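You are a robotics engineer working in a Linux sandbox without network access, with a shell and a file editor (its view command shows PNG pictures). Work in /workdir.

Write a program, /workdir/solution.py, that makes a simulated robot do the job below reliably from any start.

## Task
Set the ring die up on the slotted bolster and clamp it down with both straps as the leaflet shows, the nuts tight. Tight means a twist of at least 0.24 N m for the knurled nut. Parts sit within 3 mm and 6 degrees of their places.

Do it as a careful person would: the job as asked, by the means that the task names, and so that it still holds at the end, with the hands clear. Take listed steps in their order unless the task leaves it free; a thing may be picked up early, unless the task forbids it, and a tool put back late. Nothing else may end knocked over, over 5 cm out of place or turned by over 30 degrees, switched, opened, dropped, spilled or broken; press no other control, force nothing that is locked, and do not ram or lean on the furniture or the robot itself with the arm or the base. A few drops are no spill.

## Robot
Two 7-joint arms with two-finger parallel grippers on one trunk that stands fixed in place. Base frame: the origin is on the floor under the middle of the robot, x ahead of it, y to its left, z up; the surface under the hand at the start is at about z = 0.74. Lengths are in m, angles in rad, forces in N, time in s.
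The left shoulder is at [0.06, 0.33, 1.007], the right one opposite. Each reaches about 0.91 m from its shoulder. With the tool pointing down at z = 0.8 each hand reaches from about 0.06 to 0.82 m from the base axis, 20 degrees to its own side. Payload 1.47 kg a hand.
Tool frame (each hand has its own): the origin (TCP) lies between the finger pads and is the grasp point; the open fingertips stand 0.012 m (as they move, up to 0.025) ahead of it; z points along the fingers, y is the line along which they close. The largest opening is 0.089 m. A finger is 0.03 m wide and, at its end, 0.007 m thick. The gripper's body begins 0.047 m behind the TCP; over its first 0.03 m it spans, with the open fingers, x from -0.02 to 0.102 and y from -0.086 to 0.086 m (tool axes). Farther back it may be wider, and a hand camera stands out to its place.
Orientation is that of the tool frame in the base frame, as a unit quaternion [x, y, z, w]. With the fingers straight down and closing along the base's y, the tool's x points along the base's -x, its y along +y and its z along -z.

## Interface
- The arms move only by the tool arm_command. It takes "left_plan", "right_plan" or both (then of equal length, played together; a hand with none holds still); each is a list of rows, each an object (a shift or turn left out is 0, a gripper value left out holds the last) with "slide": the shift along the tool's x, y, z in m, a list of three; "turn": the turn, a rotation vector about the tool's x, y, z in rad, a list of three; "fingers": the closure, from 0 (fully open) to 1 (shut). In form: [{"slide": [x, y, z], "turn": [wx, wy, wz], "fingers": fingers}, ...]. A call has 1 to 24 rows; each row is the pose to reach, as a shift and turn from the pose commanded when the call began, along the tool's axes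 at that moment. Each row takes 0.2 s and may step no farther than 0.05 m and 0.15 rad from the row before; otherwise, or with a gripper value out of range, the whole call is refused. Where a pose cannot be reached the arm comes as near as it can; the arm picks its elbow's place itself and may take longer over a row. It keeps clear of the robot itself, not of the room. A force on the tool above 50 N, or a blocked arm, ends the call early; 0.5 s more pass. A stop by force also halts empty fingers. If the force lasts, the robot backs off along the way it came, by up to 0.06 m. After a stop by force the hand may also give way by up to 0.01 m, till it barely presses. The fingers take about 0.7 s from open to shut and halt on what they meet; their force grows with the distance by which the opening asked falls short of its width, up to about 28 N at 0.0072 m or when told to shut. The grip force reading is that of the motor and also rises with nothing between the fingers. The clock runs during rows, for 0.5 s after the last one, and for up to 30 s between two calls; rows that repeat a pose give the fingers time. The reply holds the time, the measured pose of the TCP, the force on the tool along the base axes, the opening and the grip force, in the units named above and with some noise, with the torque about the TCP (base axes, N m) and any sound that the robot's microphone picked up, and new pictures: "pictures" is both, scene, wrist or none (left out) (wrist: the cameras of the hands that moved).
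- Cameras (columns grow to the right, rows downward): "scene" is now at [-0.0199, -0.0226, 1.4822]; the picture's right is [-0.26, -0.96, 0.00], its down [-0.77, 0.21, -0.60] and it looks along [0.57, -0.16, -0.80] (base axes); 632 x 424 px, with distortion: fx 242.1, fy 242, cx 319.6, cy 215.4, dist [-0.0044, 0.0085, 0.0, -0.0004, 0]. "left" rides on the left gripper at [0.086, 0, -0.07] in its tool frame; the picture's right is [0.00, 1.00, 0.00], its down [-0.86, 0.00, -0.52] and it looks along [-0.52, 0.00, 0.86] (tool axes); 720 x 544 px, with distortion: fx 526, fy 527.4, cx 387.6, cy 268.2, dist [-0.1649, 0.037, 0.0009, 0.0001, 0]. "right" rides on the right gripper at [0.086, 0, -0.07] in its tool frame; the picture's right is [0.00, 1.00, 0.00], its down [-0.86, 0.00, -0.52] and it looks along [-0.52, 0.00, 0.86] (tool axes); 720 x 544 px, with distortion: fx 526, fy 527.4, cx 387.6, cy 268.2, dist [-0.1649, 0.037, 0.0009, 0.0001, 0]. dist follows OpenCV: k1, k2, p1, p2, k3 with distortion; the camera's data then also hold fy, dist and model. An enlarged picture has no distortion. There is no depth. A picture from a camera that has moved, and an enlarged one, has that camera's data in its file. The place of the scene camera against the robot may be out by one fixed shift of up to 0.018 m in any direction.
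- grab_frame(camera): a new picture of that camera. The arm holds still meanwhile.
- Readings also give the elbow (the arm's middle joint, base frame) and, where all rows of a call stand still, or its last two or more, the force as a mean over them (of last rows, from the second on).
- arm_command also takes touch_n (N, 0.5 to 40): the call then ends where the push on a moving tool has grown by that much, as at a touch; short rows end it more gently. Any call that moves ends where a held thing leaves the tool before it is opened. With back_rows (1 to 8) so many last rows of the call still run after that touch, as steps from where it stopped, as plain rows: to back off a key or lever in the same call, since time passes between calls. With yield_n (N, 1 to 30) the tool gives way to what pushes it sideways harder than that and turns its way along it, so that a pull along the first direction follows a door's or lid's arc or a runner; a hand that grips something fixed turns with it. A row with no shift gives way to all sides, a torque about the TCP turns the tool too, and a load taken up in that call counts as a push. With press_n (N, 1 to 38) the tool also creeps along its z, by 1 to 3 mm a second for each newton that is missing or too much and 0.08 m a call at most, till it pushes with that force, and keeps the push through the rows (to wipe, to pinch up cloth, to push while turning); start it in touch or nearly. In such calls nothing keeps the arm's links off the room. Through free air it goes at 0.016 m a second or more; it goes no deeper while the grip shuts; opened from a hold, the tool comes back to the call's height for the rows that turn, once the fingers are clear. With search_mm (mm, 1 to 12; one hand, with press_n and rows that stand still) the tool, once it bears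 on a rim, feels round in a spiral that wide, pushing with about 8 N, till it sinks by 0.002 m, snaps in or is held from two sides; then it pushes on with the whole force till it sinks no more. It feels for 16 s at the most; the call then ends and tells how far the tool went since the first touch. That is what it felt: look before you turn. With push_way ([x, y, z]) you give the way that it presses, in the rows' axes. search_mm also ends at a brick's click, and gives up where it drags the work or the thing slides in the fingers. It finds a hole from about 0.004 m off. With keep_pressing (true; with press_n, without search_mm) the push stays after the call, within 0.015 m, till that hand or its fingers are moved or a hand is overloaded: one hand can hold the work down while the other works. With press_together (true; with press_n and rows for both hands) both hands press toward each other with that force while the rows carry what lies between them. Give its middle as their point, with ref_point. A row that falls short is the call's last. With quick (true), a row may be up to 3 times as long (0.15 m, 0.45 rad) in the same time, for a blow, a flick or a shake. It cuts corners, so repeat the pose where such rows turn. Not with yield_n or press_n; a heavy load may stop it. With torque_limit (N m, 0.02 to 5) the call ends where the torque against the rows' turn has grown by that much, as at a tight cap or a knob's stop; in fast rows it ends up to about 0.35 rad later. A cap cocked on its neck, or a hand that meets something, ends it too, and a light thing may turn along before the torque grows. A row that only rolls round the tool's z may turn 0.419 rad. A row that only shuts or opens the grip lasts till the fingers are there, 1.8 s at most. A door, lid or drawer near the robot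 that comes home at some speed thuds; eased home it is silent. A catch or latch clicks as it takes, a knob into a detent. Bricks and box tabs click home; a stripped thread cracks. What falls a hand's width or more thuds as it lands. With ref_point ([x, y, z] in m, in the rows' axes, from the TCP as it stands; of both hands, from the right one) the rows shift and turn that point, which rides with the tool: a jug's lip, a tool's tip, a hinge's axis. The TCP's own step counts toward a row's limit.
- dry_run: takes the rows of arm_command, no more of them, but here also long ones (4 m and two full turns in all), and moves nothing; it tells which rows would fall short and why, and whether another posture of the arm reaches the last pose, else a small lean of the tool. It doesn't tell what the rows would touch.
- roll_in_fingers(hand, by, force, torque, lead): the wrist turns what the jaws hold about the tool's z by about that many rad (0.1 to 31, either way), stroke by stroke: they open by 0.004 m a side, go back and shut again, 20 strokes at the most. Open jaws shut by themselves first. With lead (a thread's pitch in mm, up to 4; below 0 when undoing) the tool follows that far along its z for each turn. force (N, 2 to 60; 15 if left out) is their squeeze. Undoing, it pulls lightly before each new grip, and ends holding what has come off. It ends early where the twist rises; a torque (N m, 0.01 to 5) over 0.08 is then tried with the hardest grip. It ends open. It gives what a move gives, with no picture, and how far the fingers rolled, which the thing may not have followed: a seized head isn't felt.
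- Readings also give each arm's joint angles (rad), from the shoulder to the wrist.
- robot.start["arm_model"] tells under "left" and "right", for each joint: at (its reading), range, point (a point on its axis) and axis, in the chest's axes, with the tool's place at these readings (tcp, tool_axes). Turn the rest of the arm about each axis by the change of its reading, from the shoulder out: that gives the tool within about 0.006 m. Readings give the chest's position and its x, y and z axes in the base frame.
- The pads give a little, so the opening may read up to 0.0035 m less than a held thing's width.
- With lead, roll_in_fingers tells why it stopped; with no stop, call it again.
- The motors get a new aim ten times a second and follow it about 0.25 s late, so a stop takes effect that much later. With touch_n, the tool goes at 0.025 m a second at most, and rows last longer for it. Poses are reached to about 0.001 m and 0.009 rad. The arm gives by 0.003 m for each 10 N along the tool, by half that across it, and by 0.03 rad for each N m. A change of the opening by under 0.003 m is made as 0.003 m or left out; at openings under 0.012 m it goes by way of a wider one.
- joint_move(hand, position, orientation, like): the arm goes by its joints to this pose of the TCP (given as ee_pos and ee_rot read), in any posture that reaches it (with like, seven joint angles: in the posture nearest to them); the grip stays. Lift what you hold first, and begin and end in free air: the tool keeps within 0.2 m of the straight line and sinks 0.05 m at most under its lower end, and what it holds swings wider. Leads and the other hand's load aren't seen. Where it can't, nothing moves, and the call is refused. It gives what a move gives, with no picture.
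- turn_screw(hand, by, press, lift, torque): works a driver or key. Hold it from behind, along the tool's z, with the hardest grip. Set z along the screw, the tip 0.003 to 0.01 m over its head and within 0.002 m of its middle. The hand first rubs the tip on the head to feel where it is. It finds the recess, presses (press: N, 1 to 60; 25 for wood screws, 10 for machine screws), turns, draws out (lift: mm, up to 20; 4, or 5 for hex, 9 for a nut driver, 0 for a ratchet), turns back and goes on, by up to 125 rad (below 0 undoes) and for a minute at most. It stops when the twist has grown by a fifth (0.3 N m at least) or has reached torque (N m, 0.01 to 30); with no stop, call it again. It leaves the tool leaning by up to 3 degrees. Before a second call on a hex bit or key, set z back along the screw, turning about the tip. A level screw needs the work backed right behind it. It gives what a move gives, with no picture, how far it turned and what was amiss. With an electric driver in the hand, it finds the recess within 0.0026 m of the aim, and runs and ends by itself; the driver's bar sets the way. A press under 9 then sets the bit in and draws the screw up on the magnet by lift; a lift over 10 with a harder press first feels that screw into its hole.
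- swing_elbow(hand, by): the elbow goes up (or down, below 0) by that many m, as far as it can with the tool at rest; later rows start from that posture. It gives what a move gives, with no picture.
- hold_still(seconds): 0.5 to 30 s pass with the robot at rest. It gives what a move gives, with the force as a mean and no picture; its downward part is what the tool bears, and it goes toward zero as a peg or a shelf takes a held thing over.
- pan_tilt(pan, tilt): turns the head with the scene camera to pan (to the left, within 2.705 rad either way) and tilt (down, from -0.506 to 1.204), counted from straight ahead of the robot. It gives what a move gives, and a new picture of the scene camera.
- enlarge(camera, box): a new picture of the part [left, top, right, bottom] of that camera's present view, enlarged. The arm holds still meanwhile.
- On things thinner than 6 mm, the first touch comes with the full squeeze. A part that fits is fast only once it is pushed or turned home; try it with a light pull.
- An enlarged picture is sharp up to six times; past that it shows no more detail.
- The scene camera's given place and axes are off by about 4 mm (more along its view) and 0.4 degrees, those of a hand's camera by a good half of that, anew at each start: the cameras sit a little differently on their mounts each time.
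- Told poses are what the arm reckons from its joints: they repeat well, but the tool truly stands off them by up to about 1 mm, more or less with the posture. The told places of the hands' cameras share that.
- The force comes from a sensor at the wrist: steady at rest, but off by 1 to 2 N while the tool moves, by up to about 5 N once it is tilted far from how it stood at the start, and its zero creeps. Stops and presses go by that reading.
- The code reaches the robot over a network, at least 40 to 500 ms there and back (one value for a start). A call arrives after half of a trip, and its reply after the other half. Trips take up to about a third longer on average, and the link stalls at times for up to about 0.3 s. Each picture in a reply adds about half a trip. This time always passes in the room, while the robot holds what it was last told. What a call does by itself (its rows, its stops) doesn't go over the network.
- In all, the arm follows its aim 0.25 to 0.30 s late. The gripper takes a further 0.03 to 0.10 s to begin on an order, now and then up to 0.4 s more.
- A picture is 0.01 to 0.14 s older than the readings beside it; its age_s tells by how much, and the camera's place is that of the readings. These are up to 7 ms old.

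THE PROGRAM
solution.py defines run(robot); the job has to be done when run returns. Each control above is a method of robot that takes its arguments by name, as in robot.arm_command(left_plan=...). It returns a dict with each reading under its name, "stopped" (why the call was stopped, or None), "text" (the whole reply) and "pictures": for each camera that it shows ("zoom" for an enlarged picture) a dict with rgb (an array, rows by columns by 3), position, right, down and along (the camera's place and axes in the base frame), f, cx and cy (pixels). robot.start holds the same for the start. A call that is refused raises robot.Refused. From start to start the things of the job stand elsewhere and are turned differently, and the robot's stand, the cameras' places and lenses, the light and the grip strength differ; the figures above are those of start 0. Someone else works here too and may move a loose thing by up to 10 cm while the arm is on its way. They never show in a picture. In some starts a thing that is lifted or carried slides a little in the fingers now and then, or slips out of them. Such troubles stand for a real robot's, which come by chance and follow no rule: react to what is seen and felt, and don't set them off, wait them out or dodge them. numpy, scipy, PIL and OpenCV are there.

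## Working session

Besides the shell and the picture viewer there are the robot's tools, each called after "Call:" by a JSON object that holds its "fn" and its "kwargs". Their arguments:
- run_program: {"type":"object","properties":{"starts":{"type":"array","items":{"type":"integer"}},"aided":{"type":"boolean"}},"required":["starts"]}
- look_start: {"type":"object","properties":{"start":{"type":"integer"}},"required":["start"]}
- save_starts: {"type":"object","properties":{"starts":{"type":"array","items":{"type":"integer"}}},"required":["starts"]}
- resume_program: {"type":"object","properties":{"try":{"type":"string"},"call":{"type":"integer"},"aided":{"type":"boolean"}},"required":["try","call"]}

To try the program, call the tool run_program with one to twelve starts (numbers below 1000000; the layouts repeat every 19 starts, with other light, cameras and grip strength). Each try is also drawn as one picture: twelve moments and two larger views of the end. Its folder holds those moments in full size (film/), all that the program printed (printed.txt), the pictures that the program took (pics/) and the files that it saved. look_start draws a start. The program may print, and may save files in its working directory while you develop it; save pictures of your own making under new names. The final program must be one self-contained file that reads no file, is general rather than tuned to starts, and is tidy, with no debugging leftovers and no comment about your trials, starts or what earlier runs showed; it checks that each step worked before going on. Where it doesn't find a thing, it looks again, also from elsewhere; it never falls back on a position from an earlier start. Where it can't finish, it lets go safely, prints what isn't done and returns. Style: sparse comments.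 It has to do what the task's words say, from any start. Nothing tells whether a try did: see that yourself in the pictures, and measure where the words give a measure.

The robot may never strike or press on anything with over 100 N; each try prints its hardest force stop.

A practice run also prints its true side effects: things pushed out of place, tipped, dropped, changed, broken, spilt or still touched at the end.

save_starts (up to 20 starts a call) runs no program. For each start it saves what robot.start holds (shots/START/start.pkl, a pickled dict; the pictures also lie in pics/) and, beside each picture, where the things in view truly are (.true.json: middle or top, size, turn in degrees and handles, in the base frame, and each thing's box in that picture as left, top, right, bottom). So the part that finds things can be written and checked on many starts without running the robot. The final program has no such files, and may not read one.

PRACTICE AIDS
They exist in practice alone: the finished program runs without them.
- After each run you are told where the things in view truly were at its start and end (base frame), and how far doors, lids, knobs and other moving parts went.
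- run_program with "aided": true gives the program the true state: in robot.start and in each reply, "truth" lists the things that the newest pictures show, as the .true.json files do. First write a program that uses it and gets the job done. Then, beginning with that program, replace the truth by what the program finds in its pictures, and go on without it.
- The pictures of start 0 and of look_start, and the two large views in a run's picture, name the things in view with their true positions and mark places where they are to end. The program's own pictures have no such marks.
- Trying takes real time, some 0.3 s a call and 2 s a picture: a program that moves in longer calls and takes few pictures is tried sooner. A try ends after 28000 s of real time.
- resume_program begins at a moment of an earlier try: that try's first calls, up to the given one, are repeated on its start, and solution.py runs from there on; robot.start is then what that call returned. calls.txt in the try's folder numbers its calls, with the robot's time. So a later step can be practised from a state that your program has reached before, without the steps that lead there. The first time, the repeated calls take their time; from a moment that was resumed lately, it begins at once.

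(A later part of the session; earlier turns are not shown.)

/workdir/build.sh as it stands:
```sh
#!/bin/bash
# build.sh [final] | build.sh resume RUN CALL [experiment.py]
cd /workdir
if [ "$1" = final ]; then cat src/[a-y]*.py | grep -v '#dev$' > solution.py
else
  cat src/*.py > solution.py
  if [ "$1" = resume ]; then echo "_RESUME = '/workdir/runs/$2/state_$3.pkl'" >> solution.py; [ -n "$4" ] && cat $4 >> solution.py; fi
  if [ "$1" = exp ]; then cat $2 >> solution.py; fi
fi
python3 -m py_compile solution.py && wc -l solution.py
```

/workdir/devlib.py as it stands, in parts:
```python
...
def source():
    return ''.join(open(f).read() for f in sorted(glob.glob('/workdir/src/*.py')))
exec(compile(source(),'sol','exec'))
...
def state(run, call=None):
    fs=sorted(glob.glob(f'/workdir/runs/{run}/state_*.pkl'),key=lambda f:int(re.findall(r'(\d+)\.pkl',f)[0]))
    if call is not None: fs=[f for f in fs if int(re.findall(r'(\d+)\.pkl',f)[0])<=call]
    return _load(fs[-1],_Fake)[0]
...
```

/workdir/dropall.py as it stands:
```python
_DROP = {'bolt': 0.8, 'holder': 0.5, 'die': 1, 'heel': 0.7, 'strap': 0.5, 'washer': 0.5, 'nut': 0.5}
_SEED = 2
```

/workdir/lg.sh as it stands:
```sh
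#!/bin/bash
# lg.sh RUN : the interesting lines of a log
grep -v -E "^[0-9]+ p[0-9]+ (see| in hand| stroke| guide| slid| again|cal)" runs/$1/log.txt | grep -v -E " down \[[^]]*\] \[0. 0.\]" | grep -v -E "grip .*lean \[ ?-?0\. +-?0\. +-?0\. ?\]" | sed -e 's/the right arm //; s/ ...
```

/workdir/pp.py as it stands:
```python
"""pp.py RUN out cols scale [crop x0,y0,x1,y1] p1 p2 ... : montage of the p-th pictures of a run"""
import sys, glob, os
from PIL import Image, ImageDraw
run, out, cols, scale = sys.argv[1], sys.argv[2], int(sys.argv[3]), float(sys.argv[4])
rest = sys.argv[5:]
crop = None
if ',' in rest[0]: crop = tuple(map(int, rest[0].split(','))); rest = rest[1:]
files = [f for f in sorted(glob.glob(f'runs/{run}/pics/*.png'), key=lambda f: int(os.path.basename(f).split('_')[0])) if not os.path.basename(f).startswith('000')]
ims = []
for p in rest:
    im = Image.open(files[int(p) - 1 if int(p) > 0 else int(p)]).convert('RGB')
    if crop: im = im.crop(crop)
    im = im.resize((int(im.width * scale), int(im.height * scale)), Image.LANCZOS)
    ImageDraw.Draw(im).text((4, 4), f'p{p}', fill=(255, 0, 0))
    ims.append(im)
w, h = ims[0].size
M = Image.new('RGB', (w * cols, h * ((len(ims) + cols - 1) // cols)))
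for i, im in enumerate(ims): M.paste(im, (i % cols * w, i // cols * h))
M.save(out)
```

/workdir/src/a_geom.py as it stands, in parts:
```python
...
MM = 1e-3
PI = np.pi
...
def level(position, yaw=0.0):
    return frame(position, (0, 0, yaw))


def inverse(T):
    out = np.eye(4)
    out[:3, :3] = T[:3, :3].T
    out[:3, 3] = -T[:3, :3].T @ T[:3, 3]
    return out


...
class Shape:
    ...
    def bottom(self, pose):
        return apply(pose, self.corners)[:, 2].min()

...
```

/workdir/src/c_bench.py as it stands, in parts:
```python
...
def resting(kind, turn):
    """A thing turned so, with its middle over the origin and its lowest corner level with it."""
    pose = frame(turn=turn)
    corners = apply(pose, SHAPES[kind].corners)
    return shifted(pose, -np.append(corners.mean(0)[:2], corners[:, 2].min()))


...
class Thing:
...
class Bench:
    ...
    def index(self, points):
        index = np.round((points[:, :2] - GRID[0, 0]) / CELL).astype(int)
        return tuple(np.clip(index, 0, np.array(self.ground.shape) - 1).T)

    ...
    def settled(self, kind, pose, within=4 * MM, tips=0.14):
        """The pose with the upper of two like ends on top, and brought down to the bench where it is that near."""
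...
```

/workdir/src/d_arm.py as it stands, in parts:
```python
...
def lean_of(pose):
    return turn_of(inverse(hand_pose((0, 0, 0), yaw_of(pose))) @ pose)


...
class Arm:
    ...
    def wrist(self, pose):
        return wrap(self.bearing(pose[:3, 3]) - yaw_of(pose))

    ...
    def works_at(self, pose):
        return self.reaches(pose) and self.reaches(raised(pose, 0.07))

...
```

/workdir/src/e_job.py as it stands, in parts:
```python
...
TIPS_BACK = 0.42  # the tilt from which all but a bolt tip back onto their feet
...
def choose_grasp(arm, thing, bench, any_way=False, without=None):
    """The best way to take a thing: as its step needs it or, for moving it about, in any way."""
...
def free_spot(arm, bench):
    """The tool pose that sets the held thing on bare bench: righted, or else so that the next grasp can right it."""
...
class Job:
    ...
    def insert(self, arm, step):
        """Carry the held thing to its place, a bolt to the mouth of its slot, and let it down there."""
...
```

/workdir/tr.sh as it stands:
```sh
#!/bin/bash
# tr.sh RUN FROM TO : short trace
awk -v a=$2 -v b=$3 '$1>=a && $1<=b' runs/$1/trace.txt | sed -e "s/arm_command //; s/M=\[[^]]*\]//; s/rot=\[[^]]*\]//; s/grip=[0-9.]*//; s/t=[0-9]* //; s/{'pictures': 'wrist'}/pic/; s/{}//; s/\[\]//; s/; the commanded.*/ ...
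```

```bash
cd /workdir && export OMP_NUM_THREADS=1 OPENBLAS_NUM_THREADS=1 && cat > /tmp/plan.py <<'E'
import sys; sys.path.insert(0,'/workdir')
from devlib import *
from multiprocessing import Pool
import time
cases=[('bolt',(0,PI/2+.095,0)),('die',(0,PI/2,0)),('heel',(0,PI/2,0)),('heel',(PI/2,0,0)),('nut',(0,PI/2,0)),('nut',(0,PI,0)),('strap',(PI/2,0,0)),('holder',(0,PI,0)),('washer',(0,PI/2,0))]
def one(k):
    rng=np.random.default_rng(k); kind,turn=cases[k%len(cases)]
    job=state(['026_start10','026_start18','026_start0'][k%3 if k//9%2 else (k+1)%3],0 if 0 else 120); b=job.bench; b.awkward=[]; b.once_bare=b.ground>0
    room=b.room(None)
    while True:
        xy=rng.uniform((0.3,-0.45),(0.68,0.1))
        if room[b.index(np.array([xy]))][0]>0.05: break
    t=Thing(kind,level((*xy,b.z),rng.uniform(-PI,PI))@resting(kind,turn)); b.things.append(t); out=[]; t0=time.process_time()
    for n in range(5):
        if t.upright: break
        ways=[(choose_grasp(arm,t,b,True),arm) for arm in (job.right,job.left)]
        g,arm=max(ways,key=lambda w:w[0].merit-1.5*MM*(w[1] is job.left))
        if g.room<MM: out.append('NONE'); break
        arm.thing,arm.hold,arm.gap,arm.aim=t,inverse(g.pose)@t.pose,g.width,g.pose
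        goal=free_spot(arm,b); t.pose=goal@arm.hold; drop=t.shape.bottom(t.pose)-b.z
        out.append(f'{arm.hand[0]} L{lean_of(g.pose)[1]:.2f} w{arm.wrist(g.pose):.1f}>L{lean_of(goal)[1]:.2f} w{arm.wrist(goal):.1f}{"" if arm.works_at(goal) else " UNREACH"}{"" if drop<1e-3 else " drop%.0f"%(drop*1e3)}')
        t.pose=b.settled(kind,t.pose,0.03,TIPS_BACK+0.1); arm.thing=None
    return f'{kind} {np.round(turn[:2],1)} {"ok" if t.upright else "FAIL"} {time.process_time()-t0:.0f}s '+' | '.join(out)
with Pool(4) as p:
    for r in sorted(p.map(one,range(int(sys.argv[1])))): print(r)
E
time python3 /tmp/plan.py 36
```

```text
bolt [0.  1.7] ok 1s l L-0.56 w1.0>L1.11 w1.3
bolt [0.  1.7] ok 1s r L-0.56 w-1.6>L1.11 w-1.3
bolt [0.  1.7] ok 1s r L-0.56 w-2.0>L1.11 w-1.7
bolt [0.  1.7] ok 1s r L-0.56 w1.2>L1.11 w1.3
die [0.  1.6] ok 0s r L-0.35 w0.9>L0.80 w1.4
die [0.  1.6] ok 1s r L-0.56 w-0.2>L0.60 w1.3
die [0.  1.6] ok 1s r L-0.56 w-1.8>L0.60 w-1.8
die [0.  1.6] ok 1s r L-0.56 w1.6>L0.60 w1.6
heel [0.  1.6] ok 0s r L-0.35 w-0.3>L0.80 w1.4
heel [0.  1.6] ok 1s l L-0.20 w-1.3>L0.95 w-1.8
heel [0.  1.6] ok 1s r L-0.35 w2.3>L0.80 w1.7
heel [0.  1.6] ok 1s r L-0.56 w-1.8>L0.60 w-1.4
heel [1.6 0. ] ok 1s r L-0.56 w-1.9>L0.60 w-1.7
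heel [1.6 0. ] ok 1s r L-0.56 w0.6>L0.60 w1.4
heel [1.6 0. ] ok 1s r L-0.56 w2.1>L0.60 w2.1
heel [1.6 0. ] ok 3s r L0.00 w-1.5>L0.00 w0.3 | r L-0.56 w-1.3>L0.60 w-1.4
holder [0.  3.1] ok 2s r L-0.56 w-0.3>L1.01 w-1.3 | r L-0.56 w-1.3>L0.60 w-1.3
holder [0.  3.1] ok 2s r L-0.56 w-1.6>L1.01 w1.5 | r L-0.56 w1.4>L0.60 w1.4
holder [0.  3.1] ok 2s r L-0.56 w1.3>L1.01 w1.4 | r L-0.56 w1.3>L0.60 w1.4
holder [0.  3.1] ok 2s r L-0.56 w1.6>L1.01 w1.5 | r L-0.56 w1.4>L0.60 w1.4
nut [0.  1.6] ok 0s r L-0.35 w1.6>L0.80 w1.9
nut [0.  1.6] ok 1s r L-0.35 w-2.4>L0.80 w-1.7
nut [0.  1.6] ok 1s r L-0.35 w2.5>L0.80 w1.6
nut [0.  1.6] ok 2s r L0.00 w1.1>L0.00 w0.5 | r L-0.56 w2.0>L0.60 w1.3
nut [0.  3.1] ok 3s r L-0.56 w-1.1>L1.01 w2.1 | r L-0.56 w2.0>L0.60 w2.0
nut [0.  3.1] ok 3s r L-0.56 w1.4>L1.01 w1.5 | r L-0.56 w1.4>L0.60 w1.4
nut [0.  3.1] ok 4s r L-0.56 w1.0>L1.01 w1.5 | r L-0.56 w1.4>L0.60 w1.4
nut [0.  3.1] ok 5s r L-0.56 w-1.1>L1.01 w2.1 | r L-0.56 w2.0>L0.60 w2.0
strap [1.6 0. ] ok 0s r L-0.35 w1.6>L0.80 w-1.8
strap [1.6 0. ] ok 1s r L-0.35 w0.5>L0.80 w1.3
strap [1.6 0. ] ok 1s r L-0.35 w0.9>L0.80 w1.3
strap [1.6 0. ] ok 1s r L-0.56 w-2.0>L0.60 w-2.1
washer [0.  1.6] ok 0s l L-0.56 w2.1>L0.60 w2.1 drop2
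washer [0.  1.6] ok 1s r L-0.35 w2.0>L0.80 w1.8 drop1
washer [0.  1.6] ok 1s r L-0.56 w-0.4>L0.60 w1.4 drop2
washer [0.  1.6] ok 1s r L-0.56 w-1.1>L0.60 w-1.5 drop2
real	0m25.267s
user	0m44.490s
sys	0m0.794s
```

```bash
cd /workdir && ./build.sh exp dropall.py
```

```text
1696 solution.py
```

Call:
{"fn": "run_program", "kwargs": {"starts": [0,2,3,9,13,17], "aided": true}}

```text
start 0: the program ran to its end; ended at 1480 s after 562 calls; force stops 0; side effects: none; picture: runs/027_start0/film.png
truly, at the start (base frame, m): die holder middle [0.394, 0.029, 0.749], turned -177.0 degrees; ring die middle [0.642, -0.453, 0.754], turned -49.0 degrees; tee bolt middle [0.653, 0.113, 0.776], turned 169.0 degrees; heel block middle [0.496, -0.267, 0.75], turned 18.0 degrees; clamp strap middle [0.708, -0.179, 0.746], turned -113.0 degrees; thick washer middle [0.431, -0.127, 0.744], turned -36.0 degrees; tee bolt middle [0.392, -0.213, 0.776], turned -178.0 degrees; heel block middle [0.497, -0.202, 0.75], turned -131.0 degrees; clamp strap middle [0.516, -0.519, 0.746], turned 171.0 degrees; thick washer middle [0.697, -0.458, 0.744], turned -119.0 degrees; knurled nut middle [0.482, 0.046, 0.749], turned -2.0 degrees; knurled nut middle [0.533, -0.387, 0.749], turned -107.0 degrees; slotted bolster middle [0.589, -0.16, 0.76], turned -90.0 degrees; clip carton middle [0.468, 0.22, 0.749], turned 0.0 degrees; tag carton middle [0.578, 0.22, 0.749], turned 0.0 degrees; brown mailer right inner wall middle [0.512, 0.291, 0.741], turned to 0.0 degrees (shut 90.0, open 0.0)
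truly, at the end (base frame, m): die holder middle [0.598, -0.16, 0.777], turned 90.0 degrees; ring die middle [0.599, -0.16, 0.782], turned 167.0 degrees; tee bolt middle [0.597, -0.088, 0.784], turned 179.0 degrees; heel block middle [0.597, -0.266, 0.775], turned 90.0 degrees; clamp strap middle [0.596, -0.232, 0.792], turned 90.0 degrees; thick washer middle [0.596, -0.232, 0.802], turned -77.0 degrees; heel block middle [0.598, -0.054, 0.775], turned -90.0 degrees; clamp strap middle [0.597, -0.089, 0.792], turned -90.0 degrees; thick washer middle [0.597, -0.088, 0.802], turned -84.0 degrees; knurled nut middle [0.596, -0.232, 0.815], turned -126.0 degrees; brown mailer front wall middle [0.421, 0.49, 0.741], turned to 0.0 degrees (shut 90.0, open 0.0); brown mailer left front ear middle [0.422, 0.611, 0.741], turned to -0.0 degrees (shut 90.0, open 0.0); brown mailer right front ear middle [0.422, 0.369, 0.741], turned to -0.0 degrees (shut 90.0, open 0.0); brown mailer middle [0.512, 0.49, 0.741], turned -90.0 degrees; brown mailer left outer wall middle [0.512, 0.62, 0.741], turned to -0.0 degrees (shut 90.0, open 0.0); brown mailer right outer wall middle [0.512, 0.36, 0.741], turned to -0.0 degrees (shut 90.0, open 0.0)
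truly, parts that move: brown mailer right inner wall turns from 90 (shut) to 0 (open) degrees: 0 at the start, 0 to 0 on the way, 0 at the end; brown mailer front wall turns from 90 (shut) to 0 (open) degrees: 0 at the start, 0 to 0 on the way, 0 at the end; brown mailer left front ear turns from 90 (shut) to 0 (open) degrees: -0 at the start, -0 to -0 on the way, -0 at the end; brown mailer right front ear turns from 90 (shut) to 0 (open) degrees: -0 at the start, -0 to -0 on the way, -0 at the end; brown mailer right wall top turns from 90 (shut) to 0 (open) degrees: 0 at the start, 0 to 0 on the way, 0 at the end; brown mailer right outer wall turns from 90 (shut) to 0 (open) degrees: -0 at the start, -0 to -0 on the way, -0 at the end; brown mailer left outer wall turns from 90 (shut) to 0 (open) degrees: -0 at the start, -0 to -0 on the way, -0 at the end
Stopped: no nut was found.
Not done: left nut.

start 2: the program ran to its end; ended at 2092 s after 304 calls; force stops 0; side effects: cl bolt1 on the floor; picture: runs/027_start2/film.png
truly, at the start (base frame, m): die holder middle [0.391, -0.093, 0.749], turned -65.0 degrees; ring die middle [0.524, -0.398, 0.754], turned -71.0 degrees; tee bolt middle [0.639, 0.223, 0.776], turned -92.0 degrees; heel block middle [0.507, 0.156, 0.75], turned -2.0 degrees; clamp strap middle [0.72, -0.052, 0.746], turned -94.0 degrees; thick washer middle [0.41, -0.185, 0.744], turned -79.0 degrees; tee bolt middle [0.378, -0.38, 0.776], turned -111.0 degrees; heel block middle [0.685, -0.188, 0.75], turned 155.0 degrees; clamp strap middle [0.595, -0.314, 0.746], turned -49.0 degrees; thick washer middle [0.487, -0.001, 0.744], turned 173.0 degrees; knurled nut middle [0.447, 0.187, 0.749], turned -43.0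 degrees; knurled nut middle [0.456, -0.308, 0.749], turned 90.0 degrees; slotted bolster middle [0.589, -0.11, 0.76], turned -90.0 degrees; clip carton middle [0.468, 0.27, 0.749], turned 0.0 degrees; tag carton middle [0.578, 0.27, 0.749], turned 0.0 degrees; brown mailer right inner wall middle [0.511, 0.341, 0.741], turned to 0.0 degrees (shut 90.0, open 0.0)
truly, at the end (base frame, m): die holder middle [0.391, -0.093, 0.749], turned -65.0 degrees; ring die middle [0.524, -0.398, 0.754], turned -71.0 degrees; tee bolt middle [0.598, -0.182, 0.784], turned -91.0 degrees; heel block middle [0.507, 0.156, 0.75], turned -2.0 degrees; clamp strap middle [0.72, -0.052, 0.746], turned -94.0 degrees; thick washer middle [0.41, -0.185, 0.744], turned -79.0 degrees; tee bolt middle [-0.208, -0.549, 0.008], turned -147.0 degrees; heel block middle [0.685, -0.188, 0.75], turned 155.0 degrees; clamp strap middle [0.595, -0.314, 0.746], turned -49.0 degrees; thick washer middle [0.487, -0.001, 0.744], turned 173.0 degrees; knurled nut middle [0.447, 0.187, 0.749], turned -43.0 degrees; knurled nut middle [0.456, -0.308, 0.749], turned 90.0 degrees; brown mailer front wall middle [0.421, 0.54, 0.741], turned to 0.0 degrees (shut 90.0, open 0.0); brown mailer right front ear middle [0.422, 0.419, 0.741], turned to -0.0 degrees (shut 90.0, open 0.0); brown mailer left front ear middle [0.422, 0.661, 0.741], turned to -0.0 degrees (shut 90.0, open 0.0); brown mailer middle [0.511, 0.54, 0.741], turned -90.0 degrees
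truly, parts that move: brown mailer right inner wall turns from 90 (shut) to 0 (open) degrees: 0 at the start, 0 to 0 on the way, 0 at the end; brown mailer front wall turns from 90 (shut) to 0 (open) degrees: 0 at the start, 0 to 0 on the way, 0 at the end; brown mailer right front ear turns from 90 (shut) to 0 (open) degrees: -0 at the start, -0 to -0 on the way, -0 at the end; brown mailer left front ear turns from 90 (shut) to 0 (open) degrees: -0 at the start, -0 to -0 on the way, -0 at the end; brown mailer right outer wall turns from 90 (shut) to 0 (open) degrees: -0 at the start, -0 to -0 on the way, -0 at the end; brown mailer right wall top turns from 90 (shut) to 0 (open) degrees: 0 at the start, 0 to 0 on the way, 0 at the end; brown mailer right back ear turns from 90 (shut) to 0 (open) degrees: 0 at the start, 0 to 0 on the way, 0 at the end; brown mailer right lid wing turns from 90 (shut) to 0 (open) degrees: 0 at the start, 0 to 0 on the way, 0 at the end
Stopped: the right arm stopped in row 21 (right hand): the arm was blocked (forearm on something outside); the commanded pose is now the measured one.
Not done: left bolt, holder, die, right heel, left heel, right strap, left strap, right washer, left washer, right nut, left nut.

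start 3: the program ran to its end; ended at 1089 s after 461 calls; force stops 0; side effects: none; picture: runs/027_start3/film.png
truly, at the start (base frame, m): die holder middle [0.408, -0.206, 0.749], turned -102.0 degrees; ring die middle [0.457, -0.418, 0.754], turned -48.0 degrees; tee bolt middle [0.652, -0.283, 0.776], turned -164.0 degrees; heel block middle [0.368, 0.006, 0.75], turned 111.0 degrees; clamp strap middle [0.483, 0.022, 0.746], turned -111.0 degrees; tee bolt middle [0.65, -0.389, 0.776], turned -106.0 degrees; heel block middle [0.516, -0.446, 0.75], turned -132.0 degrees; clamp strap middle [0.36, -0.396, 0.746], turned -126.0 degrees; thick washer middle [0.427, -0.499, 0.744], turned -169.0 degrees; knurled nut middle [0.645, -0.035, 0.749], turned -57.0 degrees; knurled nut middle [0.493, -0.543, 0.749], turned -112.0 degrees; slotted bolster middle [0.539, -0.21, 0.76], turned -90.0 degrees; clip carton middle [0.418, 0.17, 0.749], turned 0.0 degrees; tag carton middle [0.528, 0.17, 0.749], turned 0.0 degrees; brown mailer right inner wall middle [0.462, 0.241, 0.741], turned to 0.0 degrees (shut 90.0, open 0.0); leaflet middle [0.804, -0.226, 0.873], turned -91.0 degrees
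truly, at the end (base frame, m): die holder middle [0.548, -0.21, 0.777], turned -90.0 degrees; tee bolt middle [0.548, -0.282, 0.785], turned 177.0 degrees; heel block middle [0.548, -0.316, 0.775], turned 90.0 degrees; clamp strap middle [0.548, -0.138, 0.792], turned -90.0 degrees; tee bolt middle [0.548, -0.138, 0.785], turned -3.0 degrees; clamp strap middle [0.548, -0.283, 0.792], turned -90.0 degrees; knurled nut middle [0.548, -0.138, 0.815], turned -46.0 degrees; brown mailer front wall middle [0.371, 0.44, 0.741], turned to 0.0 degrees (shut 90.0, open 0.0); brown mailer left front ear middle [0.372, 0.561, 0.741], turned to -0.0 degrees (shut 90.0, open 0.0); brown mailer right front ear middle [0.372, 0.319, 0.741], turned to -0.0 degrees (shut 90.0, open 0.0); brown mailer middle [0.462, 0.44, 0.741], turned -90.0 degrees; brown mailer left outer wall middle [0.462, 0.57, 0.741], turned to -0.0 degrees (shut 90.0, open 0.0); slotted bolster middle [0.539, -0.21, 0.76], turned -90.0 degrees; brown mailer left inner wall middle [0.462, 0.639, 0.741], turned to 0.0 degrees (shut 90.0, open 0.0); brown mailer right outer wall middle [0.462, 0.31, 0.741], turned to -0.0 degrees (shut 90.0, open 0.0); brown mailer left back ear middle [0.551, 0.561, 0.741], turned to 0.0 degrees (shut 90.0, open 0.0)
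truly, parts that move: brown mailer right inner wall turns from 90 (shut) to 0 (open) degrees: 0 at the start, 0 to 0 on the way, 0 at the end; brown mailer front wall turns from 90 (shut) to 0 (open) degrees: 0 at the start, 0 to 0 on the way, 0 at the end; brown mailer left front ear turns from 90 (shut) to 0 (open) degrees: -0 at the start, -0 to -0 on the way, -0 at the end; brown mailer right front ear turns from 90 (shut) to 0 (open) degrees: -0 at the start, -0 to -0 on the way, -0 at the end; brown mailer left outer wall turns from 90 (shut) to 0 (open) degrees: -0 at the start, -0 to -0 on the way, -0 at the end; brown mailer left wall top turns from 90 (shut) to 0 (open) degrees: 0 at the start, 0 to 0 on the way, 0 at the end; brown mailer left inner wall turns from 90 (shut) to 0 (open) degrees: 0 at the start, 0 to 0 on the way, 0 at the end; brown mailer right outer wall turns from 90 (shut) to 0 (open) degrees: -0 at the start, -0 to -0 on the way, -0 at the end
458 p106 DONE
The die is set up and clamped.

start 9: the program ran to its end; ended at 1568 s after 623 calls; force stops 0; side effects: none; picture: runs/027_start9/film.png
truly, at the start (base frame, m): die holder middle [0.431, 0.074, 0.749], turned 29.0 degrees; ring die middle [0.686, 0.02, 0.754], turned 134.0 degrees; tee bolt middle [0.476, -0.044, 0.776], turned -71.0 degrees; heel block middle [0.708, 0.15, 0.75], turned 68.0 degrees; clamp strap middle [0.444, -0.13, 0.746], turned -157.0 degrees; thick washer middle [0.678, -0.071, 0.744], turned -111.0 degrees; tee bolt middle [0.535, -0.322, 0.776], turned 98.0 degrees; heel block middle [0.47, -0.456, 0.75], turned 103.0 degrees; clamp strap middle [0.605, -0.377, 0.746], turned -51.0 degrees; thick washer middle [0.427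, -0.348, 0.744], turned -174.0 degrees; knurled nut middle [0.643, 0.142, 0.749], turned -178.0 degrees; knurled nut middle [0.48, -0.208, 0.749], turned 45.0 degrees; clip carton middle [0.468, 0.27, 0.749], turned 0.0 degrees; tag carton middle [0.578, 0.27, 0.749], turned 0.0 degrees; brown mailer right inner wall middle [0.512, 0.341, 0.741], turned to 0.0 degrees (shut 90.0, open 0.0); slotted bolster middle [0.589, -0.11, 0.76], turned -90.0 degrees
truly, at the end (base frame, m): die holder middle [0.598, -0.11, 0.777], turned 90.0 degrees; heel block middle [0.708, 0.15, 0.75], turned 68.0 degrees; clamp strap middle [0.444, -0.13, 0.746], turned -157.0 degrees; thick washer middle [0.678, -0.071, 0.744], turned -111.0 degrees; tee bolt middle [0.598, -0.038, 0.784], turned 90.0 degrees; heel block middle [0.579, -0.169, 0.78], turned -155.0 degrees; clamp strap middle [0.605, -0.377, 0.746], turned -51.0 degrees; thick washer middle [0.427, -0.348, 0.744], turned -174.0 degrees; knurled nut middle [0.643, 0.142, 0.749], turned -178.0 degrees; knurled nut middle [0.48, -0.229, 0.749], turned -164.0 degrees; brown mailer front wall middle [0.421, 0.54, 0.741], turned to 0.0 degrees (shut 90.0, open 0.0); brown mailer right front ear middle [0.422, 0.419, 0.741], turned to -0.0 degrees (shut 90.0, open 0.0); brown mailer left front ear middle [0.422, 0.661, 0.741], turned to -0.0 degrees (shut 90.0, open 0.0); brown mailer middle [0.512, 0.54, 0.741], turned -90.0 degrees; brown mailer right outer wall middle [0.512, 0.41, 0.741], turned to -0.0 degrees (shut 90.0, open 0.0); brown mailer right wall top middle [0.512, 0.375, 0.741], turned to 0.0 degrees (shut 90.0, open 0.0)
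truly, parts that move: brown mailer right inner wall turns from 90 (shut) to 0 (open) degrees: 0 at the start, 0 to 0 on the way, 0 at the end; brown mailer front wall turns from 90 (shut) to 0 (open) degrees: 0 at the start, 0 to 0 on the way, 0 at the end; brown mailer right front ear turns from 90 (shut) to 0 (open) degrees: -0 at the start, -0 to -0 on the way, -0 at the end; brown mailer left front ear turns from 90 (shut) to 0 (open) degrees: -0 at the start, -0 to -0 on the way, -0 at the end; brown mailer right wall top turns from 90 (shut) to 0 (open) degrees: 0 at the start, 0 to 0 on the way, 0 at the end; brown mailer right outer wall turns from 90 (shut) to 0 (open) degrees: -0 at the start, -0 to -0 on the way, -0 at the end
Stopped: the heel cannot be taken.
Not done: right heel, left heel, right strap, left strap, right washer, left washer, right nut, left nut.

start 13: the program ran to its end; ended at 669 s after 240 calls; force stops 0; side effects: none; picture: runs/027_start13/film.png
truly, at the start (base frame, m): die holder middle [0.454, -0.399, 0.749], turned 88.0 degrees; ring die middle [0.377, 0.04, 0.754], turned 29.0 degrees; tee bolt middle [0.526, 0.02, 0.776], turned 18.0 degrees; heel block middle [0.576, 0.007, 0.75], turned -95.0 degrees; clamp strap middle [0.38, 0.106, 0.746], turned 11.0 degrees; thick washer middle [0.521, 0.067, 0.744], turned -45.0 degrees; tee bolt middle [0.515, -0.515, 0.776], turned 111.0 degrees; heel block middle [0.376, -0.253, 0.75], turned -41.0 degrees; clamp strap middle [0.304, -0.558, 0.746], turned -107.0 degrees; thick washer middle [0.385, -0.185, 0.744], turned 118.0 degrees; knurled nut middle [0.348, -0.019, 0.749], turned 121.0 degrees; knurled nut middle [0.33, -0.339, 0.749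], turned -170.0 degrees; slotted bolster middle [0.489, -0.21, 0.76], turned -90.0 degrees; clip carton middle [0.368, 0.17, 0.749], turned 0.0 degrees; tag carton middle [0.478, 0.17, 0.749], turned 0.0 degrees
truly, at the end (base frame, m): die holder middle [0.498, -0.21, 0.777], turned 90.0 degrees; ring die middle [0.34, 0.02, 0.755], turned -66.0 degrees; tee bolt middle [0.498, -0.282, 0.784], turned 180.0 degrees; heel block middle [0.577, 0.007, 0.75], turned -94.0 degrees; clamp strap middle [0.38, 0.106, 0.746], turned 11.0 degrees; thick washer middle [0.521, 0.067, 0.744], turned -45.0 degrees; tee bolt middle [0.498, -0.139, 0.784], turned 90.0 degrees; heel block middle [0.376, -0.253, 0.75], turned -41.0 degrees; clamp strap middle [0.304, -0.558, 0.746], turned -107.0 degrees; thick washer middle [0.385, -0.185, 0.744], turned 118.0 degrees; knurled nut middle [0.348, -0.019, 0.749], turned 121.0 degrees; knurled nut middle [0.33, -0.339, 0.749], turned -170.0 degrees; brown mailer front wall middle [0.321, 0.44, 0.741], turned to 0.0 degrees (shut 90.0, open 0.0); brown mailer left front ear middle [0.322, 0.561, 0.741], turned to -0.0 degrees (shut 90.0, open 0.0); brown mailer middle [0.412, 0.44, 0.741], turned -90.0 degrees; brown mailer left outer wall middle [0.412, 0.57, 0.741], turned to -0.0 degrees (shut 90.0, open 0.0)
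truly, parts that move: brown mailer front wall turns from 90 (shut) to 0 (open) degrees: 0 at the start, 0 to 0 on the way, 0 at the end; brown mailer left front ear turns from 90 (shut) to 0 (open) degrees: -0 at the start, -0 to -0 on the way, -0 at the end; brown mailer left outer wall turns from 90 (shut) to 0 (open) degrees: -0 at the start, -0 to -0 on the way, -0 at the end; brown mailer right inner wall turns from 90 (shut) to 0 (open) degrees: 0 at the start, 0 to 0 on the way, 0 at the end; brown mailer right wall top turns from 90 (shut) to 0 (open) degrees: 0 at the start, 0 to 0 on the way, 0 at the end; brown mailer right outer wall turns from 90 (shut) to 0 (open) degrees: -0 at the start, -0 to -0 on the way, -0 at the end; brown mailer right front ear turns from 90 (shut) to 0 (open) degrees: -0 at the start, -0 to -0 on the way, -0 at the end; brown mailer left wall top turns from 90 (shut) to 0 (open) degrees: 0 at the start, 0 to 0 on the way, 0 at the end
Stopped: the die cannot be taken.
Not done: die, right heel, left heel, right strap, left strap, right washer, left washer, right nut, left nut.

start 17: the program ran to its end; ended at 1067 s after 437 calls; force stops 0; side effects: none; picture: runs/027_start17/film.png
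truly, at the start (base frame, m): die holder middle [0.323, -0.207, 0.749], turned 168.0 degrees; tee bolt middle [0.385, 0.157, 0.776], turned 23.0 degrees; heel block middle [0.617, -0.125, 0.75], turned 75.0 degrees; clamp strap middle [0.368, 0.076, 0.746], turned -78.0 degrees; thick washer middle [0.548, 0.096, 0.744], turned 151.0 degrees; tee bolt middle [0.335, -0.301, 0.776], turned -133.0 degrees; heel block middle [0.533, -0.28, 0.75], turned -52.0 degrees; clamp strap middle [0.536, -0.422, 0.746], turned -132.0 degrees; thick washer middle [0.396, -0.011, 0.744], turned -110.0 degrees; knurled nut middle [0.44, 0.208, 0.749], turned 72.0 degrees; knurled nut middle [0.365, -0.355, 0.749], turned -143.0 degrees; slotted bolster middle [0.489, -0.11, 0.76], turned -90.0 degrees; leaflet middle [0.778, -0.018, 0.873], turned -83.0 degrees; tag carton middle [0.478, 0.27, 0.749], turned 0.0 degrees; clip carton middle [0.368, 0.27, 0.749], turned 0.0 degrees
truly, at the end (base frame, m): die holder middle [0.323, -0.207, 0.749], turned 168.0 degrees; ring die middle [0.31, -0.025, 0.754], turned -22.0 degrees; tee bolt middle [0.465, 0.12, 0.748], turned -129.0 degrees; heel block middle [0.617, -0.125, 0.75], turned 75.0 degrees; clamp strap middle [0.368, 0.076, 0.746], turned -78.0 degrees; thick washer middle [0.548, 0.096, 0.744], turned 151.0 degrees; tee bolt middle [0.335, -0.301, 0.776], turned -133.0 degrees; clamp strap middle [0.536, -0.422, 0.746], turned -132.0 degrees; knurled nut middle [0.44, 0.208, 0.749], turned 72.0 degrees; knurled nut middle [0.365, -0.355, 0.749], turned -143.0 degrees; brown mailer front wall middle [0.321, 0.54, 0.741], turned to 0.0 degrees (shut 90.0, open 0.0); brown mailer right front ear middle [0.322, 0.419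, 0.741], turned to -0.0 degrees (shut 90.0, open 0.0); brown mailer middle [0.411, 0.54, 0.741], turned -90.0 degrees; brown mailer left front ear middle [0.322, 0.661, 0.741], turned to -0.0 degrees (shut 90.0, open 0.0); brown mailer right outer wall middle [0.411, 0.41, 0.741], turned to -0.0 degrees (shut 90.0, open 0.0); brown mailer right inner wall middle [0.411, 0.341, 0.741], turned to 0.0 degrees (shut 90.0, open 0.0)
truly, parts that move: brown mailer front wall turns from 90 (shut) to 0 (open) degrees: 0 at the start, 0 to 0 on the way, 0 at the end; brown mailer right front ear turns from 90 (shut) to 0 (open) degrees: -0 at the start, -0 to -0 on the way, -0 at the end; brown mailer left front ear turns from 90 (shut) to 0 (open) degrees: -0 at the start, -0 to -0 on the way, -0 at the end; brown mailer right outer wall turns from 90 (shut) to 0 (open) degrees: -0 at the start, -0 to -0 on the way, -0 at the end; brown mailer right inner wall turns from 90 (shut) to 0 (open) degrees: 0 at the start, 0 to 0 on the way, 0 at the end; brown mailer right back ear turns from 90 (shut) to 0 (open) degrees: 0 at the start, 0 to 0 on the way, 0 at the end; brown mailer right lid wing turns from 90 (shut) to 0 (open) degrees: 0 at the start, 0 to 0 on the way, 0 at the end
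Stopped: the bolt is not where it was.
Not done: right bolt, left bolt, holder, die, right heel, left heel, right strap, left strap, right washer, left washer, right nut, left nut.
```

```bash
cd /workdir; ./lg.sh 027_start17 120 | head -60
```

```text
27 p8 DROP bolt 3 14
27 p8 TROUBLE the held thing left the tool
27 p8 lost bolt [398.1 74.1 779.5]
31 p9 found bolt [444.1 140.8 749.4] [ 6.8 7.2 -0.9] 0.50
31 p9 relay bolt left 6.00
48 p13 put down [ 0.3 0.2 -0.3] lean [0. 0. 0.] -1.36
53 p14 relay bolt right 6.00
62 p16 put down [ 0.2 0.8 -0.1] lean [ 0. 0. -0.] -0.03
65 p17 relay bolt right 6.00
75 p19 put down [-0.1 0.5 -0.3] lean [-0. 0. 0.] -0.02
78 p20 relay bolt right 6.00
87 p22 put down [ 0.2 0.6 -0.3] lean [-0. 0. 0.] -0.02
90 p23 relay bolt right 6.00
100 p25 put down [-0.6 0.7 -0.2] lean [ 0. -0. 0.] -0.03
103 p26 TROUBLE the bolt cannot be taken
105 p26 relay bolt right 6.00
114 p28 put down [0.7 0.3 0. ] lean [-0. 0. 0.] -0.03
117 p29 relay bolt right 6.00
126 p31 put down [0.6 0.3 0.1] lean [ 0. 0. -0.] -0.03
129 p32 relay bolt right 6.00
138 p34 put down [0.2 0.3 0.1] lean [-0. 0. 0.] -0.03
141 p35 relay bolt right 6.00
150 p37 put down [0.6 0.2 0. ] lean [ 0. -0. 0.] -0.02
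153 p38 relay bolt right 6.00
162 p40 put down [0.2 0.6 0.5] lean [ 0. -0. 0.] -0.03
165 p41 TROUBLE the bolt cannot be taken
167 p41 relay bolt right 6.00
176 p43 put down [ 0.1 0.7 -0.2] lean [ 0. -0. 0.] -0.03
179 p44 relay bolt right 6.00
188 p46 put down [ 0.3 1. -0.2] lean [ 0. 0. -0.] -0.03
191 p47 relay bolt right 6.00
200 p49 put down [ 0.2 0.4 -0.1] lean [ 0. 0. -0.] -0.03
203 p50 relay bolt right 6.00
213 p52 put down [0.6 0.5 0. ] lean [ 0. 0. -0.] -0.04
216 p53 relay bolt right 6.00
225 p55 put down [0.5 0.7 0. ] lean [-0. 0. -0.] -0.03
228 p56 TROUBLE the bolt cannot be taken
230 p56 relay bolt right 6.00
239 p58 put down [ 0.1 0.7 -0. ] lean [-0. 0. -0.] -0.03
242 p59 relay bolt right 6.00
251 p61 put down [ 0.3 0.4 -0.1] lean [ 0. 0. -0.] -0.04
254 p62 relay bolt right 6.00
263 p64 put down [0.3 0.6 0.2] lean [ 0. 0. -0.] -0.04
266 p65 relay bolt right 6.00
275 p67 put down [0.7 0.1 0.3] lean [-0. -0. -0.] -0.04
278 p68 relay bolt right 6.00
287 p70 put down [ 0.4 0.8 -0.2] lean [ 0. -0. -0.] -0.04
290 p71 TROUBLE the bolt cannot be taken
292 p71 relay bolt right 6.00
301 p73 put down [0.5 0.2 0. ] lean [-0. -0. -0.] -0.04
304 p74 relay bolt right 6.00
313 p76 put down [ 0. 0.2 -0.2] lean [ 0. 0. -0.] -0.05
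316 p77 relay bolt right 6.00
325 p79 put down [0.3 0.6 0.1] lean [ 0. 0. -0.] -0.04
328 p80 relay bolt right 6.00
337 p82 put down [0.4 0.6 0. ] lean [ 0. -0. -0.] -0.04
340 p83 relay bolt right 6.00
349 p85 put down [ 0.7 0.2 -0. ] lean [ 0. 0. -0.] -0.05
352 p86 TROUBLE the bolt cannot be taken
354 p86 relay bolt right 6.00
```

```bash
cd /workdir && ./lg.sh 027_start13 120 | tail -32; echo ------; ./lg.sh 027_start0 120 | tail -14
```

```text
135 p36 put down [ 0.5 -0. -1.1] lean [-0. 10.5 0. ] 1.38
153 p41 sits bolt [0.5 0.4 0. ] [ 0. 0. -6.6] 0.76
155 p42 sits bolt [ 0.4 -0.1 0.5] [-0.5 0.4 -4.8] 0.80
162 p44 DROP holder 5 13
162 p44 TROUBLE the held thing left the tool
162 p44 lost holder [ 469.8 -319.8 804.1]
168 p46 tracked holder [ 444. -360.9 768. ] [-0.9 -4.5 8.9] 0.77
168 p46 relay holder right 6.00
173 p47 grip holder room 6.00 gap 56.20 lean [ 0. 3.5 -0. ] -1.48
177 p48 put down [-0.1 -0.4 1.3] lean [ 0. -1.2 0. ] -1.51
193 p53 sits holder [-0.6 0.6 0. ] [ 0. 0. -0.7] 0.79
200 p55 DROP die 2 15
200 p55 TROUBLE the held thing left the tool
200 p55 lost die [377.5 41. 784.9]
206 p57 tracked die [356.1 166.6 761.8] [ 0.1 10. 0.5] 0.56
206 p57 relay die right 6.00
208 p58 lost die [356. 152.6 761.1]
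208 p58 TROUBLE the die is not where it was
239 p69 tracked die [ 536.5 -184.5 766.8] [-9.7 0.1 2.4] 0.53
239 p69 relay die right -2.92
239 p69 TROUBLE the die cannot be taken
239 p69 relay die right -2.92
239 p69 TROUBLE the die cannot be taken
239 p69 relay die right -2.92
239 p69 TROUBLE the die cannot be taken
239 p69 relay die right -2.92
239 p69 TROUBLE the die cannot be taken
239 p69 relay die right -2.92
239 p69 TROUBLE the die cannot be taken
239 p69 relay die right -2.92
239 p69 TROUBLE the die cannot be taken
240 p69 real time 871.85 cpu 176.53
------
386 p103 lost washer [ 670.4 -396.4 780.2]
390 p104 found washer [ 673.1 -411.9 744.5] [ 0. 0. 10.] 0.88
403 p108 sits washer [ 0.3 -1.4 0. ] [0. 0. 0.] 0.89
455 p112 sits nut [-0.7 -1.3 0. ] [0. 0. 0.] 0.94
462 p114 DROP nut 12 14
462 p114 TROUBLE the held thing left the tool
462 p114 lost nut [539.8 -72.7 823.9]
481 p121 tracked nut [588. 184.5 753.8] [-0.1 5.7 8.2] 0.52
481 p121 relay nut left 6.00
490 p123 lost nut [588. 179.4 746.4]
490 p123 TROUBLE the nut is not where it was
530 p137 TROUBLE no nut was found
561 p151 TROUBLE no nut was found
562 p151 real time 2168.19 cpu 289.64
```

```bash
cd /workdir && python3 - <<'E'
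import json
for run,name,lo in (('027_start0','nut',113),('027_start13','die',54)):
    last=None; out=[]
    for l in open(f'/workdir/runs/{run}/truth.txt'):
        p,t=json.loads(l)
        for x in t:
            if name in x[0] and 'holder' not in x[0] and p>=lo and abs(x[1][2]-0.815)>0.002: out.append((p,x[1],x[3]))
    print(run,[o[0] for o in out],out[1:3],out[-1:])
E
./lg.sh 027_start9 110 | tail -42 | head -36; echo -----; ./lg.sh 027_start2 130 | tail -22
```

```text
027_start0 [113, 114, 115, 116, 117, 118, 119, 120, 121, 122, 123, 124, 125, 126, 127, 128, 129, 130, 131, 132, 133, 134, 135, 136, 137, 138, 139, 140, 141, 142, 143, 144, 145, 146, 147, 148, 149, 150, 151] [(114, [0.481, 0.046, 0.749], 0), (115, [0.187, -0.087, 0.055], 180)] [(151, [0.187, -0.087, 0.055], 180)]
027_start13 [54, 55, 56, 57, 58, 59, 60, 61, 62, 63, 64, 65, 66, 67, 68, 69] [(55, [0.378, 0.04, 0.754], 0), (56, [0.34, 0.02, 0.755], 90)] [(69, [0.34, 0.02, 0.755], 90)]
459 p116 relay nut right 6.00
468 p118 put down [ 0.2 -0.4 -0.3] lean [ 0. 0. -0.] 2.59
471 p119 relay heel right -0.16
471 p119 relay nut right 6.00
480 p121 put down [ 0.3 -0.5 -0. ] lean [-0. 0. 0.] 2.59
483 p122 relay heel right -0.16
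483 p122 relay nut right 6.00
492 p124 put down [ 0.4 0.4 -0.3] lean [ 0. 0. -0.] 2.59
495 p125 TROUBLE the heel cannot be taken
497 p125 relay heel right -0.16
497 p125 relay nut right 6.00
506 p127 put down [-0.1 -0.1 -0.1] lean [-0. -0. -0.] 2.59
509 p128 relay heel right -0.16
509 p128 relay nut right 6.00
518 p130 put down [0.2 0.2 0.1] lean [-0. 0. -0.] 2.59
521 p131 relay heel right -0.16
521 p131 relay nut right 6.00
530 p133 put down [0.8 0.1 0.2] lean [-0. -0. -0.] 2.33
533 p134 relay heel right -0.16
533 p134 relay nut right 6.00
542 p136 put down [ 0.1 -0.1 -0.2] lean [ 0. -0. 0.] 2.59
545 p137 relay heel right -0.16
545 p137 relay nut right 6.00
554 p139 put down [ 0.3 0.5 -0.3] lean [-0. 0. 0.] 2.60
557 p140 TROUBLE the heel cannot be taken
559 p140 relay heel right -0.16
559 p140 relay nut right 6.00
568 p142 put down [0.2 0.5 0.1] lean [ 0. 0. -0.] 2.59
571 p143 relay heel right -0.16
571 p143 relay nut right 6.00
580 p145 put down [0.3 0.2 0. ] lean [0. 0. 0.] 2.59
583 p146 relay heel right -0.16
583 p146 relay nut right 6.00
592 p148 put down [0.1 0.4 0.1] lean [-0. 0. 0.] 2.59
595 p149 relay heel right -0.16
595 p149 relay nut right 6.00
-----
122 p42 put down [ 0.6 -0.4 -0.4] lean [-0. 0. 0.] -1.34
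136 p47 found bolster [ 589.1 -113.7 760.5] [ 0. 0. 10.] 0.79
136 p47 found washer [ 409.9 -181.2 744.5] [ 0. 0. 10.] 0.93
136 p47 found nut [ 455.7 -304.3 749.5] [ 0. 0. 10.] 0.92
136 p47 found washer [487.2 -4.3 744.5] [ 0. 0. 10.] 0.89
136 p47 found die [ 524.1 -393.7 754.5] [ 0. 0. 10.] 0.89
136 p47 found strap [719.4 -56.7 746.5] [ 0. 0. 10.] 0.87
136 p47 found heel [ 684.1 -191.8 751. ] [ 0. 0. 10.] 0.84
136 p47 found heel [508.4 152.7 751. ] [ 0. 0. 10.] 0.82
136 p47 found holder [391.2 -96.1 749.5] [ 0. 0. 10.] 0.78
136 p47 found nut [447.8 184. 749.5] [ 0. 0. 10.] 0.77
136 p47 found strap [ 594.2 -309.9 746.5] [ 0. 0. 10.] 0.75
136 p47 found bolt [ 480.2 -227.6 776.5] [ 0. 0. 10.] 0.67
195 p67 sits bolt [-0.8 0.4 0. ] [0. 0. 1.1] 0.86
228 p81 TROUBLE no bolt was found
265 p95 found bolt [ 346.9 -266.7 776.3] [ 0. 0. 10.] 0.36
267 p96 lost bolt [ 346.9 -266.7 740.3]
267 p96 TROUBLE the bolt is not where it was
300 p110 found bolt [ 217.5 -314.8 748.7] [-9.9 -0.5 -0.9] 0.39
300 p110 relay bolt right 6.00
301 p110 TROUBLE stopped in row 21 (right hand): the arm was blocked (forearm on something outside); the commanded pose is now the
304 p110 real time 2965.94 cpu 1352.71
```

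```bash
cd /workdir && ./lg.sh 027_start2 120 | head -30; ./tr.sh 027_start2 299 304 200; ./lg.sh 027_start9 110 | grep -n -B1 -A8 "DROP heel" | head -14
```

```text
27 p8 DROP bolt 2 11
27 p8 TROUBLE the held thing left the tool
27 p8 lost bolt [ 405.4 -353.4 768.5]
33 p10 lost washer [ 408.4 -180.7 740.5]
33 p10 found washer [ 414.1 -186.1 744.5] [ 0. 0. 10.] 0.85
35 p11 lost die [ 523.5 -392.4 740.5]
35 p11 found die [ 523.3 -401.5 754.5] [ 0. 0. 10.] 0.63
40 p13 lost washer [ 414.1 -186.1 740.5]
40 p13 found washer [ 409.8 -180.8 744.5] [ 0. 0. 10.] 0.94
47 p15 lost washer [ 409.8 -180.8 740.5]
47 p15 found washer [ 409.8 -188. 744.5] [ 0. 0. 10.] 0.93
51 p17 lost washer [ 409.8 -188. 740.5]
51 p17 found washer [ 413.9 -184.9 744.5] [ 0. 0. 10.] 0.83
53 p18 lost washer [487.3 -4.5 740.5]
53 p18 found washer [491. -1.3 744.5] [ 0. 0. 10.] 0.89
59 p21 lost die [ 523.3 -401.5 740.5]
59 p21 found die [ 522.4 -392.7 754.5] [ 0. 0. 10.] 0.60
59 p21 relay bolt left 6.00
74 p24 put down [ 1.1 -0.1 0. ] lean [ 0. 0. -0.] -2.28
85 p28 lost die [ 523. -393.4 740.5]
85 p28 found die [ 523.5 -401.7 754.5] [ 0. 0. 10.] 0.59
95 p32 lost washer [ 414. -185. 740.5]
95 p32 found washer [ 410. -188.1 744.5] [ 0. 0. 10.] 0.92
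99 p34 lost washer [ 410. -188.1 740.5]
99 p34 found washer [ 414.2 -184.9 744.5] [ 0. 0. 10.] 0.82
103 p35 lost die [ 523.5 -401.7 740.5]
103 p35 found die [ 527.6 -396.3 754.5] [ 0. 0. 10.] 0.64
107 p37 lost bolt [553.3 96.4 740.5]
107 p37 found bolt [551.9 101.8 776.5] [ 0. 0. 10.] 0.62
117 p41 TROUBLE the bolster is not where it was
299 p109 right pos=[ 379.5 -150. 1039.5] F=[0.0, -0.6, 0.0] q=[ 0.19 -0.4 0.27 2.21 0.11 1.32 -1.16] gap=88.7 
300 p110 right pic pos=[ 379.6 -149.8 1039.5] F=[-0.1, -0.6, 0.1] q=[ 0.19 -0.4 0.27 2.21 0.11 1.32 -1.16] gap=88.7 
301 p110 right pos=[ 213.6 -317.3 843.3] F=[0.4, -1.1, -0.3] q=[ 0.64 -1.5 -0.76 3.17 -0.76 1.49 0.57] gap=34.0 stopped in row 21 : the arm was blocked (forearm on something outside)
302 p110 right pos=[ 212.7 -317.5 843.4] F=[0.1, -0.5, 0.0] q=[ 0.64 -1.5 -0.76 3.17 -0.76 1.5 0.57] gap=34.0 
303 p110 right pos=[ 214. -317.1 913.9] F=[0.0, -0.6, 0.2] q=[ 0.79 -1.5 -0.55 2.98 -0.54 1.65 0.63] gap=34.0 
304 p110 right pos=[ 419.4 -420.6 1070.2] F=[0.1, -0.5, -0.1] q=[ 1.52 -1.23 -0.88 2.01 -0.92 1.98 -0.92] gap=34.0 
46-230 p60 sits die [0.6 1.4 0. ] [0. 0. 0.] 0.70
47:239 p62 DROP heel 12 14
48-239 p62 TROUBLE the held thing left the tool
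49-239 p62 lost heel [ 578. -214. 820.8]
50-245 p64 tracked heel [ 580. -168.6 780.5] [-1.7 9.8 0.3] 0.65
51-245 p64 relay heel right 1.38
52-247 p65 TROUBLE there is no room for the fingers at the heel
53-249 p65 relay heel right -0.16
54-249 p65 relay nut right 6.00
55-258 p67 put down [ 0.3 0.4 -0.1] lean [ 0. -0. 0.] 1.81
```

```bash
cd /workdir && python3 pp.py 027_start13 dbg/a.png 3 0.6 56 57 59 60 61 62
```

```text
(no output)
```

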